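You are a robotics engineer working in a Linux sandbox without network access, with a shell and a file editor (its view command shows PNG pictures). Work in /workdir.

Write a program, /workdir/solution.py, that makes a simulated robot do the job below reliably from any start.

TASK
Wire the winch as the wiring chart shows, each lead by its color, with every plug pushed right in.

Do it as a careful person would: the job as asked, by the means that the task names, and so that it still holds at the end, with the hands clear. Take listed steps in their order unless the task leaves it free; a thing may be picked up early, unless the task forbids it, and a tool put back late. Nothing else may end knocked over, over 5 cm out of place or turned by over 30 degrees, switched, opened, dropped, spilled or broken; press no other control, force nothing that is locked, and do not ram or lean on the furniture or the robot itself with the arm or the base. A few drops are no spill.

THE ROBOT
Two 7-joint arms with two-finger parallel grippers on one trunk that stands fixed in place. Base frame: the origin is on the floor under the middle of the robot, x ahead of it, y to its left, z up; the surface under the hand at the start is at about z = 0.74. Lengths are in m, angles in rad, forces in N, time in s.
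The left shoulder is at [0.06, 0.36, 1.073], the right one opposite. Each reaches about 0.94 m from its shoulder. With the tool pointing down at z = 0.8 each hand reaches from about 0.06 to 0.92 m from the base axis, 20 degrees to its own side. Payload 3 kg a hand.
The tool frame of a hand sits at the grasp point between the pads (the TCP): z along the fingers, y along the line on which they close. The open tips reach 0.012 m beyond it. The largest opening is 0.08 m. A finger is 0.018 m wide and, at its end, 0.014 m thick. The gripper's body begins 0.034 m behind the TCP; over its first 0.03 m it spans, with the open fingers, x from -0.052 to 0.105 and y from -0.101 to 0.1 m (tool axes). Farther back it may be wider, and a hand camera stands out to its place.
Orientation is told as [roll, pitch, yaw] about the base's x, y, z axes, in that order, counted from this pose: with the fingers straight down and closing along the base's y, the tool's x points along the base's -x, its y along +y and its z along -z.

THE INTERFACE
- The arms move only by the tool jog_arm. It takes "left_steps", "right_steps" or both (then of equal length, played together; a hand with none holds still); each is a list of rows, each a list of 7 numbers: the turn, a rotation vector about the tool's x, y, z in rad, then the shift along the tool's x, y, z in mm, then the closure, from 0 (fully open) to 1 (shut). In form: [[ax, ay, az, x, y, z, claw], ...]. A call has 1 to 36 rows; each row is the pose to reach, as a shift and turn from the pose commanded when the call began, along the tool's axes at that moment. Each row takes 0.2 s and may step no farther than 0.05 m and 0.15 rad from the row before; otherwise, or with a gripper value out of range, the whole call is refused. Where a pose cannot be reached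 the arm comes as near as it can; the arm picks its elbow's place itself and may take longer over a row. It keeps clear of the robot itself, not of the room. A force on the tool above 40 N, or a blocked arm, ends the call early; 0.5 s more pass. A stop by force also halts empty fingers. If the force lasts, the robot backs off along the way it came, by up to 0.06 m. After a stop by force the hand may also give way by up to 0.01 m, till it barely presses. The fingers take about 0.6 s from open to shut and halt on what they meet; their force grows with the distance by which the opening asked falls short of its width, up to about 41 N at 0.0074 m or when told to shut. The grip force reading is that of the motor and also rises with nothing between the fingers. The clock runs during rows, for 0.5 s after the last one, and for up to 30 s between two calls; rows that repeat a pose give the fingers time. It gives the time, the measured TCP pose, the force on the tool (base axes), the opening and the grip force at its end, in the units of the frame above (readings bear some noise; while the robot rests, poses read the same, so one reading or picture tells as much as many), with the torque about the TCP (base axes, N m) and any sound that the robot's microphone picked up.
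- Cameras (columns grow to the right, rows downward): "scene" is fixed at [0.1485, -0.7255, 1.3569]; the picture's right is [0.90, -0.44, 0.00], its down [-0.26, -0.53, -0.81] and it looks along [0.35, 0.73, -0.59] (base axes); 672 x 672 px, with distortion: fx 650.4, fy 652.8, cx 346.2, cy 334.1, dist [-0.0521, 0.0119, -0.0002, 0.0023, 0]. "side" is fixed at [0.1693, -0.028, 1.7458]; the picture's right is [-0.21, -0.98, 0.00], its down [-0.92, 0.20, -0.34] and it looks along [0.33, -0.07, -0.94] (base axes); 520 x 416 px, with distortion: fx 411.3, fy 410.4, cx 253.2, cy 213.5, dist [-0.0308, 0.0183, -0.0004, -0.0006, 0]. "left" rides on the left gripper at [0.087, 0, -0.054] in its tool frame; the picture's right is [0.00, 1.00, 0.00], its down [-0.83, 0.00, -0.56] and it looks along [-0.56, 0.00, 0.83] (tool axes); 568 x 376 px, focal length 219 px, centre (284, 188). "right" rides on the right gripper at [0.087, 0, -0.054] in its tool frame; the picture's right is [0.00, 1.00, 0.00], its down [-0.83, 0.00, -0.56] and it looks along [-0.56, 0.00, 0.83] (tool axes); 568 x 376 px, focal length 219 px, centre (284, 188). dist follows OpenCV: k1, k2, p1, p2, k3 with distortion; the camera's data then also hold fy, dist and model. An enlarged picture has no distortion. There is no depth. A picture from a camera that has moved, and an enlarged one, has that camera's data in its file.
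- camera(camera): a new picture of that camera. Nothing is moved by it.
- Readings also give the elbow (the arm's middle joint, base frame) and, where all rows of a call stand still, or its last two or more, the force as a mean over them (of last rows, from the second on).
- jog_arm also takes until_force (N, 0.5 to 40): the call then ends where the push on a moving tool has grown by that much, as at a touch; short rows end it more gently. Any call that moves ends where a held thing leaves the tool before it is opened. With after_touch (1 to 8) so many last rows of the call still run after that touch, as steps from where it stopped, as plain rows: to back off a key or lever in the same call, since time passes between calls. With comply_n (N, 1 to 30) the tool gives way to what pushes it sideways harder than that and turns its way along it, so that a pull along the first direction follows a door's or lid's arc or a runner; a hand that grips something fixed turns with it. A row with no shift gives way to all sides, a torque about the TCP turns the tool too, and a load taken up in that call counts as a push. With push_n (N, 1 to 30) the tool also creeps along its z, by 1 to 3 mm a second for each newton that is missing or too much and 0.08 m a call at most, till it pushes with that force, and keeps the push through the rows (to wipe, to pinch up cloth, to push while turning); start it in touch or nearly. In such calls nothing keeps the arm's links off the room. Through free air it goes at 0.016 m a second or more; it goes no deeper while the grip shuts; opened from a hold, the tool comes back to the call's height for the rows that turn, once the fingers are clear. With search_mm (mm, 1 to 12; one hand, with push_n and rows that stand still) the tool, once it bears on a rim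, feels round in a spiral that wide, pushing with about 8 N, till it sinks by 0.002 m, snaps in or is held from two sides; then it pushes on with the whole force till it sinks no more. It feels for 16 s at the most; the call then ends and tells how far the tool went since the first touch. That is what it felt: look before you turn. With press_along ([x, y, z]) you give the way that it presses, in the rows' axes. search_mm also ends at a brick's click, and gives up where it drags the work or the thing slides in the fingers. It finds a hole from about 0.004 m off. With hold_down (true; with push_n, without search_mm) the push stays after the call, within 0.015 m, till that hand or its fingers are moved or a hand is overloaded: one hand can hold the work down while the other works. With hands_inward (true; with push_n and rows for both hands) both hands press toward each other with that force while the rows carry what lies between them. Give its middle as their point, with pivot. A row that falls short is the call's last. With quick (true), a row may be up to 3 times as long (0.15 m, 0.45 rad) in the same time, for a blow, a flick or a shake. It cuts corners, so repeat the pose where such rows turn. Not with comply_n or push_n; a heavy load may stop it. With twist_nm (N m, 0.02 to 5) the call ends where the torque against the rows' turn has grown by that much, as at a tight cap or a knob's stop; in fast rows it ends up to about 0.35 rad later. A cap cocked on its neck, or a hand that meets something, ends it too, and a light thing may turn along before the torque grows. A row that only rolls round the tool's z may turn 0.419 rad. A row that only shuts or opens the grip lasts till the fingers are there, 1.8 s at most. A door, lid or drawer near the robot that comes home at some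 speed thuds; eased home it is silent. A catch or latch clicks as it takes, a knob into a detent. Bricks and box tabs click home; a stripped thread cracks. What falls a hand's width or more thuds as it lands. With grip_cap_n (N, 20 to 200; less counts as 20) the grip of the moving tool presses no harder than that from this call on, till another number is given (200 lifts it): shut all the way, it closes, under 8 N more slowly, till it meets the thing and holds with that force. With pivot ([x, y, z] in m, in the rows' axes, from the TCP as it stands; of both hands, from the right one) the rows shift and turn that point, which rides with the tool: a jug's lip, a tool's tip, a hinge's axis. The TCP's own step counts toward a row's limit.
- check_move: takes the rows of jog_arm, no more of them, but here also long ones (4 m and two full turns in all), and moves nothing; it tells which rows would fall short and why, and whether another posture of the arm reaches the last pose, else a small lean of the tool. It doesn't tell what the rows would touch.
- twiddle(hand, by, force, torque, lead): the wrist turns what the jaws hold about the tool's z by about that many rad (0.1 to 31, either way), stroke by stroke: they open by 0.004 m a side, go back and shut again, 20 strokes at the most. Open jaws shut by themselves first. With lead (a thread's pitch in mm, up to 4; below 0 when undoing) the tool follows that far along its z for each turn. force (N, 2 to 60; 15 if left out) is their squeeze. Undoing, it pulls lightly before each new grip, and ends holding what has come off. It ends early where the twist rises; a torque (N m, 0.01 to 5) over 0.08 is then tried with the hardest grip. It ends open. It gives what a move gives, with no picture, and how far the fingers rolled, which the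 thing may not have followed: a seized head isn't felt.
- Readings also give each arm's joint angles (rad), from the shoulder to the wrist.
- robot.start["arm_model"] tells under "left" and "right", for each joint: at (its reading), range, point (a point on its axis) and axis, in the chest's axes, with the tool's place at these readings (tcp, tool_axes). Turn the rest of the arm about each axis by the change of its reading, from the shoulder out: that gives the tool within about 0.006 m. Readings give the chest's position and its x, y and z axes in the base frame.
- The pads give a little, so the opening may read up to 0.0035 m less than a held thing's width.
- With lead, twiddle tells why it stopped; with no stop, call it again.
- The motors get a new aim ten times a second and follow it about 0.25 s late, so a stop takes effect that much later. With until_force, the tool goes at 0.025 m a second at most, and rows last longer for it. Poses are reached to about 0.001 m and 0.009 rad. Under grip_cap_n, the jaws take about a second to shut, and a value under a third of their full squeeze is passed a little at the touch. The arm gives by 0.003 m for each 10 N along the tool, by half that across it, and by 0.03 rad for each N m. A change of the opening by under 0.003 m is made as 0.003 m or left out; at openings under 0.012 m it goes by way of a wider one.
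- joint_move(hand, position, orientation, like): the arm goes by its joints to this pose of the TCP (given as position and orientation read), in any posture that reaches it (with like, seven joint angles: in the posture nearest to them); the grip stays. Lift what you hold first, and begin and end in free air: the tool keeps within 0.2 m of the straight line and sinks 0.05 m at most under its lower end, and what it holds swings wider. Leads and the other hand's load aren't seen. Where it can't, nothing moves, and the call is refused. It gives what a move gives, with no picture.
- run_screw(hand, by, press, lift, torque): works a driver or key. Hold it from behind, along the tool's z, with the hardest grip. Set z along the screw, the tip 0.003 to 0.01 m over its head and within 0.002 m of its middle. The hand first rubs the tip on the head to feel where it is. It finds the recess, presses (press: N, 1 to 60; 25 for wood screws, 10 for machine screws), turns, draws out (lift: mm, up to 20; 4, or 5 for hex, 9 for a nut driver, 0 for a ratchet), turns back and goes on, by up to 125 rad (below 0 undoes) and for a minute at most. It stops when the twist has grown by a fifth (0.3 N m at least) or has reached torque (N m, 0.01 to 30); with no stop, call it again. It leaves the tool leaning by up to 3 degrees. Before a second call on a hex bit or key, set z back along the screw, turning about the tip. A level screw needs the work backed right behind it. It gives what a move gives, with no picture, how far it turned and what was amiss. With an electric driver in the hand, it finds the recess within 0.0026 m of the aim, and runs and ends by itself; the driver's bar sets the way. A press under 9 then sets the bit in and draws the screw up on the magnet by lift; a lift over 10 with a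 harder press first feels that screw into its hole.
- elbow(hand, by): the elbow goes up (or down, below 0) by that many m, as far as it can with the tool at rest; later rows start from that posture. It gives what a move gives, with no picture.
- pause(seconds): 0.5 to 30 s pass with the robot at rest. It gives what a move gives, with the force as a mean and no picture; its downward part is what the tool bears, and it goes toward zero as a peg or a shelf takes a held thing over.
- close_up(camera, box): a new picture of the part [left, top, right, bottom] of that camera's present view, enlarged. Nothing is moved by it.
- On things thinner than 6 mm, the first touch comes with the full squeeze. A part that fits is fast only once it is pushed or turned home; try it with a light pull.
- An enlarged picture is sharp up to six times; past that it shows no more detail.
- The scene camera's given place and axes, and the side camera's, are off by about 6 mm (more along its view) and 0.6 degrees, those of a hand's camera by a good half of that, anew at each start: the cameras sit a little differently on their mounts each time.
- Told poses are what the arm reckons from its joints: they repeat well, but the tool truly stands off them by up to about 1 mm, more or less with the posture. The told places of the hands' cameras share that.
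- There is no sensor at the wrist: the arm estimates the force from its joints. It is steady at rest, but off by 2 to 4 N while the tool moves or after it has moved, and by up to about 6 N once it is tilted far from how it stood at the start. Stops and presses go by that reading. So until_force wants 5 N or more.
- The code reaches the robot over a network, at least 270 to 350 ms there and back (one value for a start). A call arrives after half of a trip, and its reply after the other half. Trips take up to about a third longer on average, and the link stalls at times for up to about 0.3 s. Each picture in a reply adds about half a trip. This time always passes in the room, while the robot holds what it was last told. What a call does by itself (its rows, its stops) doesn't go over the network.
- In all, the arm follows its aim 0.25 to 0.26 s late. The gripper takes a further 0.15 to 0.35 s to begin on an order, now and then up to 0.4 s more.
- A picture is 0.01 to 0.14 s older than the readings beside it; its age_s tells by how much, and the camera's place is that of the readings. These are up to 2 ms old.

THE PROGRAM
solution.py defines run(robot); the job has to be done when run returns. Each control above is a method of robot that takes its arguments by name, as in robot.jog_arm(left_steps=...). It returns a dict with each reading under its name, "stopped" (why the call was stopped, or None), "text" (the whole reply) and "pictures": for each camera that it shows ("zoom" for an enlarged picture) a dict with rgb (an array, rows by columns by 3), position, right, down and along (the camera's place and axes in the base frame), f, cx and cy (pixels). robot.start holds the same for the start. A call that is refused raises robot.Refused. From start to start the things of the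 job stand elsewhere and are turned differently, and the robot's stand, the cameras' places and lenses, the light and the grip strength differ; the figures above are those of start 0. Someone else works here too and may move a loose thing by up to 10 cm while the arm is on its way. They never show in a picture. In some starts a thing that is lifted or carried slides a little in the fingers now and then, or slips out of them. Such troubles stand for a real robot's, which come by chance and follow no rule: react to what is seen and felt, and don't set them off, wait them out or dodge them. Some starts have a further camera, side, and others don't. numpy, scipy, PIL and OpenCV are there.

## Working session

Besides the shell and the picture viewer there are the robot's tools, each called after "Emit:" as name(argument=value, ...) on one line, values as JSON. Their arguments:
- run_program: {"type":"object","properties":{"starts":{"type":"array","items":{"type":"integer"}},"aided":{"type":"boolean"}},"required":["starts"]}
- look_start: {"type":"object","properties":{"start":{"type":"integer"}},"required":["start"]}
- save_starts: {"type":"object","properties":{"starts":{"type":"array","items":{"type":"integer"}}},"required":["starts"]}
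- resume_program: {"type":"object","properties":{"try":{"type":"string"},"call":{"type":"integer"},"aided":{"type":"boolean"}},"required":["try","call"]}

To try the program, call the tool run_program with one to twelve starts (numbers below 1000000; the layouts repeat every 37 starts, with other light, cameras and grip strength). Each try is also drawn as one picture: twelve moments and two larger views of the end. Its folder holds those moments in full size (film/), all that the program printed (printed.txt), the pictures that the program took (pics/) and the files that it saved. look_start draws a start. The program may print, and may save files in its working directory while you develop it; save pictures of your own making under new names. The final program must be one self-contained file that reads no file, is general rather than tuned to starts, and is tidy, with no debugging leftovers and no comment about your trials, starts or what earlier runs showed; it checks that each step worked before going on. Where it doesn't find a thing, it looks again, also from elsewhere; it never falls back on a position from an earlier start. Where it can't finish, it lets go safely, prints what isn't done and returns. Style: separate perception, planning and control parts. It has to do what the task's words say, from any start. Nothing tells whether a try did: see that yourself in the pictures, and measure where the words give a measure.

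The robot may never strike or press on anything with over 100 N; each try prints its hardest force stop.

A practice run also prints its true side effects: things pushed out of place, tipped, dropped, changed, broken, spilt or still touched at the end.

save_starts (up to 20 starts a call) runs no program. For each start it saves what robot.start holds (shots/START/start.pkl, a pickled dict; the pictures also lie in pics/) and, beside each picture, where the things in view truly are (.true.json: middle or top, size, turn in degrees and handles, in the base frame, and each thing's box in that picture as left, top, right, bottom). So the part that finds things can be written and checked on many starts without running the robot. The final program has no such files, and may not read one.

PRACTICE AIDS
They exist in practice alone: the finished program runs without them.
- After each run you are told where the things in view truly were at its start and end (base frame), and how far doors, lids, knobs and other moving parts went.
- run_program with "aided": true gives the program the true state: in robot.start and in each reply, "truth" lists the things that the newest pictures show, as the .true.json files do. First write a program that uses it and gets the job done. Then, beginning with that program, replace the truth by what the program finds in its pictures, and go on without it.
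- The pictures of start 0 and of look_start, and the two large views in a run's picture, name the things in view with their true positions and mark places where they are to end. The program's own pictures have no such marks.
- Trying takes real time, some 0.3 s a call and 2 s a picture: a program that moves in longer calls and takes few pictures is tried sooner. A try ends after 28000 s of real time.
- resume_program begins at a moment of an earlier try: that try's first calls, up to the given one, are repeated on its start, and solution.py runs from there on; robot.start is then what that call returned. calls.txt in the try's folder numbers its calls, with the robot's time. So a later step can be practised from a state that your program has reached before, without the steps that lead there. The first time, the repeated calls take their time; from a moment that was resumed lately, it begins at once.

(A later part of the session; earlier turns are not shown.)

```bash
cd /workdir/dev; wc -l p0.py p1.py p2.py p3.py p4.py hook.py; cat p0.py p2.py
```

```text
  101 p0.py
  165 p1.py
  174 p2.py
  298 p3.py
  424 p4.py
   62 hook.py
 1224 total
"""Wire the winch: read the chart, then plug each coloured lead into its two sockets.

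Three parts: perception (pictures to sockets, wiring and plugs), planning (order of the work,
grasps, postures and clearance) and control (arm moves, each followed by a check).
Lengths are in metres, angles in radians, forces in newtons.
"""
from contextlib import suppress
from dataclasses import dataclass, replace
from itertools import product

import cv2
import numpy as np
from scipy.optimize import least_squares, minimize
from scipy.spatial.transform import Rotation

UP = np.array([0.0, 0.0, 1.0])
TABLE_Z = 0.74
COLOURS = ("red", "yellow", "green", "blue", "black")

# A socket: its height, and the radii of its dark hole and of the pale ring round it.
SOCKET_Z = TABLE_Z + 0.042
HOLE_RADIUS, RING_RADIUS = 0.0033, 0.0082

# A plug along its axis, from its middle: end of the boot, barrel from heel to collar, tip of the pin.
BOOT, HEEL, COLLAR, TIP = -0.036, -0.026, 0.006, 0.036
BARREL_RADIUS, PIN_RADIUS = 0.0075, 0.003
LYING_Z = TABLE_Z + BARREL_RADIUS


def unit(vector):
    return vector / np.linalg.norm(vector, axis=-1, keepdims=True)


def direction(heading, pitch=0.0):
    return np.array([np.cos(heading) * np.cos(pitch), np.sin(heading) * np.cos(pitch), np.sin(pitch)])


def wrap(angle):
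    return (angle + np.pi) % (2 * np.pi) - np.pi


def around(point, *half_sizes):
    """The corners of a box round a point."""
    return point + np.stack(np.meshgrid(*[(-half, half) for half in half_sizes]), axis=-1).reshape(-1, 3)


def box_points(*spans):
    ticks = [np.linspace(low, high, int((high - low) / 0.008) + 2) for low, high in spans]
    return np.stack(np.meshgrid(*ticks), axis=-1).reshape(-1, 3)


HAND_POINTS = np.vstack([box_points((-0.022, 0.022), (-0.101, 0.101), (-0.06, -0.035)),
                         box_points((-0.032, 0.032), (-0.101, 0.101), (-0.10, -0.06)),
                         box_points((-0.052, -0.029), (-0.03, 0.03), (-0.082, -0.046)),
                         box_points((0.077, 0.105), (-0.018, 0.018), (-0.08, -0.047))])


def finger_points(opening):
    """Points that fill each of the two fingers, in the tool's axes."""
    finger = np.vstack([box_points((-0.009, 0.009), (0, 0.014), (-0.008, 0.012)),
                        box_points((-0.01, 0.01), (0.004, 0.026), (-0.034, -0.02))]) + [0, opening / 2, 0]
    return finger, finger * [1, -1, 1]


@dataclass
class Plug:
    colour: str
    centre: np.ndarray
    heading: float
    pitch: float = 0.0
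    score: float = 0.0

    @property
    def axis(self):
        return direction(self.heading, self.pitch)

    def at(self, distance):
        return self.centre + np.multiply.outer(distance, self.axis)


class Row:
    """The sockets from left to right, and their frame: depth into the devices, along to the left, height."""

    def __init__(self, sockets, heading):
        self.heading = heading
        self.inward = direction(heading)
        self.left = np.cross(UP, self.inward)
        self.sockets = sockets[np.argsort(-sockets @ self.left)]
        self.origin = sockets.mean(axis=0) * [1, 1, 0]
        self.places = self.along(self.sockets)

    def depth(self, points):
        return (points - self.origin) @ self.inward

    def along(self, points):
        return (points - self.origin) @ self.left

    def point(self, depth, along, height):
        return self.origin + depth * self.inward + along * self.left + height * UP


def ramp(values, zero, one):
    return np.clip((values - zero) / (one - zero), 0, 1)


def balanced(view):
    """The picture as a share of the table's colour, which is the commonest pale colour in it."""
    pixels = view.rgb[::4, ::4].reshape(-1, 3)
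    low, high = pixels.min(axis=1), pixels.max(axis=1)
    pale = pixels[(low >= min(0.6, np.median(low / (high + 1))) * high) & (high >= np.median(high))]
    return (view.rgb + 2) / np.median(pale, axis=0)


def colour_map(rgb, colour):
    """How well each pixel of a balanced picture matches a lead's colour, from 0 to 1."""
    hue, saturation, value = cv2.split(cv2.cvtColor(rgb, cv2.COLOR_RGB2HSV))
    if colour == "black":
        return ramp(value, 0.62, 0.42) * ramp(saturation, 0.35, 0.2)
    return ramp(saturation, 0.18, 0.4) * ramp(np.abs((hue - HUES[colour] + 180) % 360 - 180), 25, 12)


def plug_template():
    """Weighted points, plus inside a plug's outline and minus outside of it.

    Each has a place along the axis, an offset across it and, on a rim, a bulge along the line of sight.
    """
    def flank(places, radii):
        return [(place, radius, 0, 0, 1) for place, radius in np.broadcast(places, radii)]

    def rim(place, radius, offsets, outward):
        return [(place, offset, outward * np.sqrt(radius ** 2 - offset ** 2), outward, 0) for offset in offsets]

    outline = (flank(np.linspace(HEEL + 0.004, COLLAR - 0.002, 8), BARREL_RADIUS)
               + flank(np.linspace(BOOT + 0.001, HEEL - 0.003, 4), np.linspace(0.0035, 0.0043, 4))
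               + flank((TIP - 0.012, TIP - 0.003), PIN_RADIUS) + rim(TIP, 0.002, (0.0004, 0.0012), 1)
               + rim(COLLAR, BARREL_RADIUS, (0.004, 0.005, 0.006), 1) + rim(COLLAR, 0.001, (0.001,), 1)
               + rim(HEEL, 0.0055, (0.001, 0.003, 0.005), -1) + [(HEEL + 0.0012, 0.0065, 0, -0.62, 0.78)])
    return np.array([(place + sign * step * forward, side * (offset + sign * step * sideways), bulge, -sign)
                     for place, offset, bulge, forward, sideways in outline
                     for side in (1, -1) for sign in (1, -1) for step in (0.0003, 0.0009, 0.002)])


TEMPLATE = plug_template()


class Matcher:
    """Fits and judges plugs of one colour in one view."""

    def __init__(self, view, colour):
        rgb = balanced(view)
        self.view, self.share = view, colour_map(rgb, colour)
        self.ink = 1 - rgb.min(axis=2)
        self.evidence = self.ink + np.ptp(rgb, axis=2) / 2

    def fit(self, guess, shifts, turns, rounds=14, up_to=np.inf):
        """The plug near the guess whose outline, behind up_to, matches best; found by an evolution strategy.

        shifts (along, across, toward the camera) and turns (heading, pitch) tell how far off the guess may be.
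        """
        camera = self.view.position
        place, offset, bulge, weight = TEMPLATE[TEMPLATE[:, 0] < up_to].T[..., None]
        frame = np.diag(shifts) @ [guess.axis, direction(guess.heading + np.pi / 2), unit(camera - guess.centre)]
        random, mean, spread = np.random.default_rng(0), np.zeros(5), np.eye(5)
        for _ in range(rounds):
            trials = random.multivariate_normal(mean, spread, 16 * rounds)
            centres, angles = guess.centre + trials[:, :3] @ frame, [guess.heading, guess.pitch] + trials[:, 3:] * turns
            axes = direction(*angles.T).T[:, None]
            middles = centres[:, None] + place * axes
            side = unit(np.cross(centres[:, None] - camera, axes))
            near = np.cross(side, axes) * np.sign(np.sum((middles - camera) * axes, axis=-1, keepdims=True))
            values = np.nan_to_num(self.view.sample(self.evidence, middles + offset * side + bulge * near))
            scores = 2 * values @ weight[:, 0] / len(weight)
            order = np.argsort(0.001 * np.sum(trials ** 2, axis=1) - scores)
            best = trials[order[:2 * rounds]]
            mean, spread = best.mean(axis=0), (best - mean).T @ (best - mean) / len(best)
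        return Plug(guess.colour, centres[order[0]], *wrap(angles[order[0]]), scores[order[0]])

    def slide(self, guess, places, *spreads, **options):
        """The best of the fits that begin at these places along the guess's axis."""
        return max((self.fit(replace(guess, centre=centre), *spreads, **options) for centre in guess.at(places)),
                   key=lambda plug: plug.score)

    def strips(self, image, plug, start, end, offsets=(0,)):
        """The image's means on lines along the plug, at these offsets from its axis."""
        side = unit(np.cross(plug.centre - self.view.position, plug.axis))
        lines = plug.at(np.linspace(start, end, 12)) + np.multiply.outer(offsets, side)[:, None]
        return np.nan_to_num(self.view.sample(image, lines)).mean(axis=1)

    def filling(self, plug, start=HEEL + 0.005):
        """How much of the barrel has the colour, over its whole width."""
        return self.strips(self.share, plug, start, COLLAR - 0.002, (-0.005, 0, 0.005)).min()

    def pointing(self, plug):
        """By how much the boot is darker than the pin; below zero for a plug that is turned round."""
        return (self.strips(self.ink, plug, BOOT, HEEL - 0.002)
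                - self.strips(self.ink, plug, COLLAR + 0.003, COLLAR + 0.016))[0]

    def likeness(self, plug):
        """From 0 to 1, how sure it is that a loose plug lies there."""
        beside = self.strips(self.share, plug, HEEL, COLLAR, (-0.0105, 0.0105)).mean()
        ahead = self.strips(self.share, plug, COLLAR + 0.004, TIP, (-0.005, 0, 0.005)).mean()
        return (ramp(self.filling(plug), 0.25, 0.8) * ramp(self.pointing(plug), 0.05, 0.45)
                * ramp(beside, 0.7, 0.2) * ramp(ahead, 0.7, 0.2) * ramp(plug.score, 0.04, 0.14))


def barrel_stencil(angle, step):
    """A filter that answers 1 to a barrel lying at this angle to the rows of a top view."""
    cells = lattice(np.zeros(3), step * direction(-angle), step * direction(np.pi / 2 - angle), 18, 18)
    beyond = np.abs(cells[..., :2]) - [(COLLAR - HEEL) / 2, BARREL_RADIUS]
    inside = beyond.max(axis=2) < -0.0015
    beside = (np.abs(beyond.max(axis=2) - 0.004) < 0.002) & (beyond[..., 1] > -0.003)
    return np.float32(inside / inside.sum() - 0.8 * beside / beside.sum())


@dataclass
class Sight:
    """What a view shows on the table: loose plugs, and points that are covered by leads."""
    plugs: list
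    clutter: np.ndarray


def scan_table(view, row, seated):
    """Finds the loose plugs and the cables in a view from above of the table in front of the devices."""
    rgb, step, middle = balanced(view), 0.0015, (HEEL + COLLAR) / 2
    fingers = [view.tool.position + points @ view.tool.axes.T for points in finger_points(view.opening)]
    for points in fingers + [around(plug.at(middle), 0.02, 0.009, 0.009) for plug in seated]:
        cv2.fillConvexPoly(rgb, cv2.convexHull(np.int32(view.project(points))), (1, 1, 1))
    table = lattice(row.point(-0.148, row.along(view.position), LYING_Z), step * row.inward, step * row.left, 98, 240)
    top = np.nan_to_num(view.sample(rgb, table), nan=1.0)
    shares = {colour: colour_map(top, colour) for colour in COLOURS}
    angles = np.arange(18) * np.pi / 18
    stencils = [barrel_stencil(angle, step) for angle in angles]
    found, plugs = [], []
    for colour, share in shares.items():
        matcher = Matcher(view, colour)
        answers = np.array([cv2.filter2D(share, -1, stencil, borderType=cv2.BORDER_CONSTANT) for stencil in stencils])
        best = cv2.GaussianBlur(answers.max(axis=0), (3, 3), 0)
        for i, j in sorted(peaks(best, 0.55, 13), key=lambda cell: -best[tuple(cell)])[:6]:
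            for heading in row.heading + angles[answers[:, i, j].argmax()] + np.array([0, np.pi]):
                guess = Plug(colour, table[i, j] - middle * direction(heading), heading)
                plug = matcher.fit(guess, (0.002, 0.001, 0), (0.1, 0), rounds=5)
                found.append(replace(plug, score=matcher.likeness(plug)))
    for plug in sorted(found, key=lambda plug: -plug.score):
        if (plug.score > 0.22 and sum(other.colour == plug.colour for other in plugs + seated) < 2
                and all(np.linalg.norm(plug.at(middle) - other.at(middle)) > 0.012 for other in plugs)):
            plugs.append(plug)
    return Sight(plugs, table[::2, ::2][np.max(list(shares.values()), axis=0)[::2, ::2] > 0.7])


def measure_plug(view, sight, expected):
    """A loose plug's exact pose from a close view, or None if it is not near its expected place."""
    def distance(plug):
        return np.linalg.norm(plug.centre - expected.centre)

    plug = min((plug for plug in sight.plugs if plug.colour == expected.colour), key=distance, default=None)
    if plug is None or distance(plug) > 0.04:
        return None
    return Matcher(view, plug.colour).fit(plug, (0.0015, 0.001, 0.006), (0.03, 0.04))


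def measure_held(view, expected, slant):
    """The pose of the plug in the fingers, which may be pitched by about the slant; None if it is amiss."""
    matcher = Matcher(view, expected.colour)
    plug = matcher.slide(expected, np.array([-0.008, 0, 0.008]), (0.003, 0.0007, 0.002), (0.015, slant))
    return plug if matcher.filling(plug, start=-0.008) > 0.4 and matcher.pointing(plug) > 0.2 else None


def seating_gap(view, seated):
    """How far a socket's plug stands out from its seated place, or None if there is none of its colour."""
    matcher = Matcher(view, seated.colour)
    plug = matcher.slide(seated, -0.006 * np.arange(5), (0.002, 0.0007, 0.0005), (0.02, 0.02),
                         rounds=8, up_to=COLLAR + 0.003)
    return (seated.centre - plug.centre) @ seated.axis if matcher.filling(plug) > 0.5 and plug.score > 0.16 else None
```

```bash
cd /workdir/dev; cat p3.py
```

```text
# ---------------------------------------------------------------------------------------------
# Planning
# ---------------------------------------------------------------------------------------------

FINGERS_DOWN = np.diag([-1.0, 1.0, -1.0])
FULL_OPENING = 0.08
LEAN = 0.5                  # lean of the fingers at which the camera clears the devices' tops
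HOLD_BACK = 0.016           # the TCP lies this far behind a held plug's middle
PADS_AHEAD = 0.004          # and the pads meet the plug this far ahead of the TCP
HOVER = 0.09                # height over a plug from which it is measured
DEVICES_TOP = TABLE_Z + 0.115
LYING_DEPTH = -0.13         # where plugs are laid down, in front of the devices
DRAG_Z = TABLE_Z + 0.075    # carried at this height, a plug draws the rest of its lead over the table
HANG_Z = TABLE_Z + 0.45     # carried at this height, the lead hangs clear of the others
TRAIL = 0.13                # how far a lead's free plug trails beside the other

# Choices for a grasp, with their costs: (lean, camera ahead), and the TCP's place behind the plug's middle.
STANCES = {(LEAN, True): 0, (0.65, True): 1, (0.85, True): 2.5, (0.0, True): 1, (0.0, False): 1.5}
HOLDS = {HOLD_BACK: 0, 0.021: 0.7, 0.012: 0.7, 0.004: 1, 0.05: 4, 0.065: 5}
REGRASP_COST = 5


def attitude(heading, lean, camera_ahead=True):
    """Tool axes with the fingers leaning toward the heading, and the camera ahead of or behind them."""
    axes = Rotation.from_euler("xyz", [0, -lean, heading]).as_matrix() @ FINGERS_DOWN
    return axes * [-1, -1, 1] if camera_ahead else axes


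@dataclass
class Pose:
    position: np.ndarray
    axes: np.ndarray

    def shifted(self, shift):
        return Pose(self.position + shift, self.axes)

    def at_height(self, height):
        return self.shifted((height - self.position[2]) * UP)

    def turn_to(self, goal):
        return Rotation.from_matrix(self.axes.T @ goal.axes).as_rotvec()

    def path_to(self, goal, longest_step, longest_turn):
        """Evenly spaced poses on the straight way to the goal, the goal included."""
        shift, turn = goal.position - self.position, self.turn_to(goal)
        count = int(max(np.linalg.norm(shift) / longest_step, np.linalg.norm(turn) / longest_turn)) + 1
        return [Pose(self.position + share * shift, self.axes @ Rotation.from_rotvec(share * turn).as_matrix())
                for share in np.arange(1, count + 1) / count]


@dataclass
class Grip:
    """How a hand holds a level plug: the fingers' lean, and the TCP's place behind its middle and over its axis."""
    lean: float
    back: float
    above: float
    camera_ahead: bool = True

    @staticmethod
    def from_table(lean=LEAN, back=HOLD_BACK, camera_ahead=True):
        """The grip that results with the fingertips down on the table."""
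        return Grip(lean, back, 0.012 * np.cos(lean) + 0.009 * np.sin(lean) - BARREL_RADIUS, camera_ahead)

    @property
    def suits_socket(self):
        """Whether the plug can be pushed home with fingers and camera clear of the devices."""
        return self.camera_ahead and LEAN - 0.1 < self.lean < 0.95 and 0.0095 < self.back < 0.027

    def pose(self, centre, heading):
        return Pose(centre - self.back * direction(heading) + self.above * UP,
                    attitude(heading, self.lean, self.camera_ahead))

    def corrected(self, tcp, plug):
        """The true grip, given where the TCP is and where the plug is seen."""
        offset, over = plug.centre - tcp, direction(plug.heading, plug.pitch + np.pi / 2)
        return replace(self, lean=self.lean - plug.pitch, back=offset @ plug.axis, above=-offset @ over)


class Kinematics:
    """One arm's geometry, to choose postures with the elbow swung out and the wrist far from straight."""

    def __init__(self, start, hand):
        model, chest = start["arm_model"][hand], np.array(start["chest position"])
        self.side = 1 if hand == "left" else -1
        self.readings, self.limits = np.array(model["at"]), np.array(model["range"])
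        self.pivots, self.hinges = np.array(model["point"]) + chest, unit(np.array(model["axis"]))
        self.tool = Pose(np.array(model["tcp"]) + chest, np.array(model["tool_axes"]).T)
        self.known = {}

    def forward(self, joints):
        """The tool's pose, and a point on and the direction of each joint's axis."""
        turns = Rotation.from_rotvec(self.hinges * (joints - self.readings)[:, None]).as_matrix()
        axes, shift, pivots, hinges = np.eye(3), np.zeros(3), [], []
        for pivot, hinge, turn in zip(self.pivots, self.hinges, turns):
            pivots.append(axes @ pivot + shift)
            hinges.append(axes @ hinge)
            shift, axes = shift + axes @ (pivot - turn @ pivot), axes @ turn
        return Pose(axes @ self.tool.position + shift, axes @ self.tool.axes), np.array(pivots), np.array(hinges)

    def solve(self, goal, swing, joints):
        """Joint angles for the goal with the elbow swung outward by this angle, or None."""
        for _ in range(40):
            tool, pivots, hinges = self.forward(joints)
            line = unit(pivots[4] - pivots[0])
            up = unit(UP - line[2] * line)
            out = self.side * np.cross(up, line)
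            high, wide = (pivots[3] - pivots[0]) @ up, (pivots[3] - pivots[0]) @ out
            error = np.r_[goal.position - tool.position,
                          0.3 * Rotation.from_matrix(goal.axes @ tool.axes.T).as_rotvec(),
                          0.1 * (swing - np.arctan2(wide, high))]
            if np.linalg.norm(error) < 3e-4:
                return joints
            swings = np.cross(hinges[:3], pivots[3] - pivots[:3]) @ (high * out - wide * up) / (high ** 2 + wide ** 2)
            jacobian = np.vstack([np.cross(hinges, tool.position - pivots).T, 0.3 * hinges.T,
                                  np.r_[0.1 * swings, np.zeros(4)]])
            step = jacobian.T @ np.linalg.solve(jacobian @ jacobian.T + 1e-4 * np.eye(7), error)
            joints = np.clip(joints + step * min(1, 0.4 / np.abs(step).max()), *self.limits.T)
        return None

    def posture(self, goal):
        """The most comfortable joint angles for about this goal, or None if it is out of reach."""
        key = tuple(np.rint(np.r_[goal.position / 0.01, goal.axes.ravel() / 0.05]))
            self.known[key] = self.search(goal)

    def search(self, goal):
        offset = goal.position - self.pivots[0]
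        bearing = np.arctan2(-self.side * offset[1], offset[0])
        guess = min((np.array([bearing - 0.9, 0.9, 0.9, 2.0, -1.7, 0.6, roll]) for roll in np.linspace(-3.4, 1.8, 9)),
                    key=lambda joints: np.linalg.norm(self.forward(joints)[0].axes - goal.axes))
        best, least = None, np.inf
        for swing in (1.0, 0.7, 1.3):
            joints = self.solve(goal, swing, guess)
            if joints is None:
                continue
            room = np.minimum(joints - self.limits[:, 0], self.limits[:, 1] - joints)
            strain = (10 * np.sum(np.maximum(0, 0.35 - room) ** 2) + 0.3 * (swing - 1.0) ** 2
                      + 4 * max(0, 0.6 - joints[5]) ** 2 + 4 * max(0, 0.7 - joints[1]) ** 2)
            if room.min() > 0.04 and joints[3] > 0.75 and strain < least:
                best, least = joints, strain
            if least < 0.03:
                break
        return best

    def reaches(self, *poses):
        return all(self.posture(pose) is not None for pose in poses)


def clearance(pose, opening, row, plugs):
    """The least gap between the closing hand and the devices, the chart behind them or these plugs."""
    fingers = [finger for width in np.arange(opening, BARREL_RADIUS, -0.03) for finger in finger_points(width)]
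    points = pose.position + np.vstack([HAND_POINTS, *fingers]) @ pose.axes.T
    depth = row.depth(points)
    gap = min(np.maximum(-depth, points[:, 2] - DEVICES_TOP).min(), 0.09 - depth.max())
    for plug in plugs:
        nearest = plug.at(np.clip((points - plug.centre) @ plug.axis, BOOT, TIP))
        radius = np.where((nearest - plug.centre) @ plug.axis > COLLAR, PIN_RADIUS, BARREL_RADIUS)
        gap = min(gap, (np.linalg.norm(points - nearest, axis=1) - radius).min())
    return gap


@dataclass
class Grasp:
    pose: Pose
    heading: float
    opening: float
    grip: Grip
    cost: float


def grasps(plug):
    """All ways to take a plug, by its barrel or its cable. The fingers turn a plug that they meet askew."""
    for (lean, camera_ahead), back, skew, slack in product(STANCES, HOLDS, np.linspace(-1, 1, 9), (0.008, 0.004)):
        grip, heading = Grip.from_table(lean, back, camera_ahead), plug.heading + skew
        pose = grip.pose(plug.at(PADS_AHEAD - back) + (back - PADS_AHEAD) * direction(heading), heading)
        opening = min(FULL_OPENING, 2 * (BARREL_RADIUS / np.cos(skew) + 0.012 * abs(np.tan(skew)) + slack))
        cost = STANCES[lean, camera_ahead] + HOLDS[back] + 2 * abs(skew) + 5 * skew ** 2 + 200 * (0.008 - slack)
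        yield Grasp(pose, heading, opening, grip, cost)


def hindrance(grasp, plug, row, sight, seated):
    """The cost of what lies in a grasp's way: endless for devices and plugs, finite for cables."""
    others = [other for other in sight.plugs if np.linalg.norm((other.centre - plug.centre)[:2]) > 0.012]
    gap = clearance(grasp.pose, grasp.opening, row, others + seated)
    offsets = sight.clutter - grasp.pose.position
    swept = ((np.abs(offsets @ direction(grasp.heading) - PADS_AHEAD) < 0.012)
             & (np.abs(offsets @ grasp.pose.axes[:, 1]) < grasp.opening / 2 + 0.014))
    foreign = np.abs((sight.clutter - plug.centre) @ direction(plug.heading + np.pi / 2)) > BARREL_RADIUS + 0.004
    return 600 * max(0, 0.006 - gap) + 0.3 * np.sum(swept & foreign) if gap > 0.001 else np.inf


def left_to_right(plugs):
    """A lead's loose plugs in their order as seen from its bend."""
    left = np.cross(UP, sum(plug.axis for plug in plugs))
    return sorted(plugs, key=lambda plug: -plug.centre @ left)


def entry_pose(row, index, grip, gap):
    """The hand's pose with the held plug in line with a socket, and its tip this far in front of it."""
    return grip.pose(row.sockets[index] - (TIP + gap) * row.inward, row.heading)


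def work_order(wiring):
    """(colour, socket) for every plug, in an order that keeps the table to the right of the work free.

    Leads go in from left to right, and the first plug of each leaves the second lying to its right.
    Where that is among finished leads, the first plug takes the lead's right-hand socket.
    """
    pairs = {colour: [index for index, name in enumerate(wiring) if name == colour] for colour in COLOURS}
    order, last_used = [], -1
    for colour, (left, right) in sorted(pairs.items(), key=lambda item: item[1][1]):
        order += [(colour, index) for index in ((left, right) if left > last_used else (right, left))]
        last_used = right
    return order


def parking_places(order, places, row):
    """New places, left of the devices, for the leads that lie where others are to be wired before them."""
    in_the_way, right_end = set(), np.inf
    for colour in dict.fromkeys(colour for colour, _ in order):
        if places.get(colour, -np.inf) > right_end - 0.03:
            in_the_way.add(colour)
        right_end = min(row.places[index] for name, index in order if name == colour)
    spots = row.places[0] + np.linspace(0.255, 0.125, len(in_the_way))
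    return dict(zip(sorted(in_the_way, key=lambda colour: -places[colour]), spots))


def waiting_place(row):
    """Where a lead that is fetched back waits its turn, right of the devices."""
    return row.places[-1] - 0.13


@dataclass
class Errand:
    """Where a plug is wanted: in a socket if there is one, and else on the table at a place along the row."""
    place: float
    socket: int = None
    hanging: bool = False     # the lead has to be lifted over others
    tethered: bool = False    # the lead's other plug is in already
    overshoot: float = 0.0    # going this far beyond the place draws the free plug up close


@dataclass
class Transfer:
    """One hand's move with a plug. It ends in front of a socket, or over the spot where the plug is laid down."""
    hand: str
    plug: Plug
    grasp: Grasp
    way: list
    spot: Pose
    to_socket: bool
    cost: float


def route(hand, kinematics, row, plug, grasp, errand):
    """The transfer with this hand and grasp that does the errand, or gets as far as it can; or None."""
    def pose(along, height=DRAG_Z):
        return grasp.grip.pose(row.point(LYING_DEPTH, along, height), row.heading)

    def way_to(end):
        if errand.hanging:
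            return [pose(start, HANG_Z), pose(end, HANG_Z), pose(end)]
        return [pose(end + errand.overshoot)] * bool(errand.overshoot) + [pose(end)]

    start = row.along(plug.centre)
    if not kinematics.reaches(grasp.pose, grasp.pose.shifted(HOVER * UP)):
        return None
    for end in np.linspace(errand.place, start, 2 + int(abs(start - errand.place) / 0.025)):
        if kinematics.reaches(pose(end, LYING_Z), *way_to(end)[::-1]):
            break
    else:
        return None
    if abs(kinematics.posture(grasp.pose)[6] - kinematics.posture(pose(end))[6]) > 3.8:
        return None     # the wrist would go the long way round and wind up the lead
    if errand.socket is not None and grasp.grip.suits_socket:
        before, home = (entry_pose(row, errand.socket, grasp.grip, gap) for gap in (0.035, -0.04))
        way = way_to(row.places[errand.socket] if errand.tethered else errand.place) + [before]
        if kinematics.reaches(home, *way):
            return Transfer(hand, plug, grasp, way, pose(end), True, 0)
    return Transfer(hand, plug, grasp, way_to(end), pose(end), False,
                    REGRASP_COST * (errand.socket is not None) + 20 * abs(end - errand.place))


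def plan_transfer(arms, row, plugs, sight, seated, errand):
    """The cheapest transfer of one of these plugs, of which the first is preferred; None if there is none."""
    options = [(grasp.cost + 6 * rank, plug, grasp) for rank, plug in enumerate(plugs) for grasp in grasps(plug)]
    best, least = None, np.inf
    for cost, plug, grasp in sorted(options, key=lambda option: option[0]):
        cost += hindrance(grasp, plug, row, sight, seated) if cost < least else np.inf
        for hand, kinematics in arms.items():
            crossing = max(0, -kinematics.side * (plug.centre[1] + row.point(0, errand.place, 0)[1]))
            transfer = cost + crossing < least and route(hand, kinematics, row, plug, grasp, errand)
            if transfer and cost + crossing + transfer.cost < least:
                best, least = transfer, cost + crossing + transfer.cost
    return best
```

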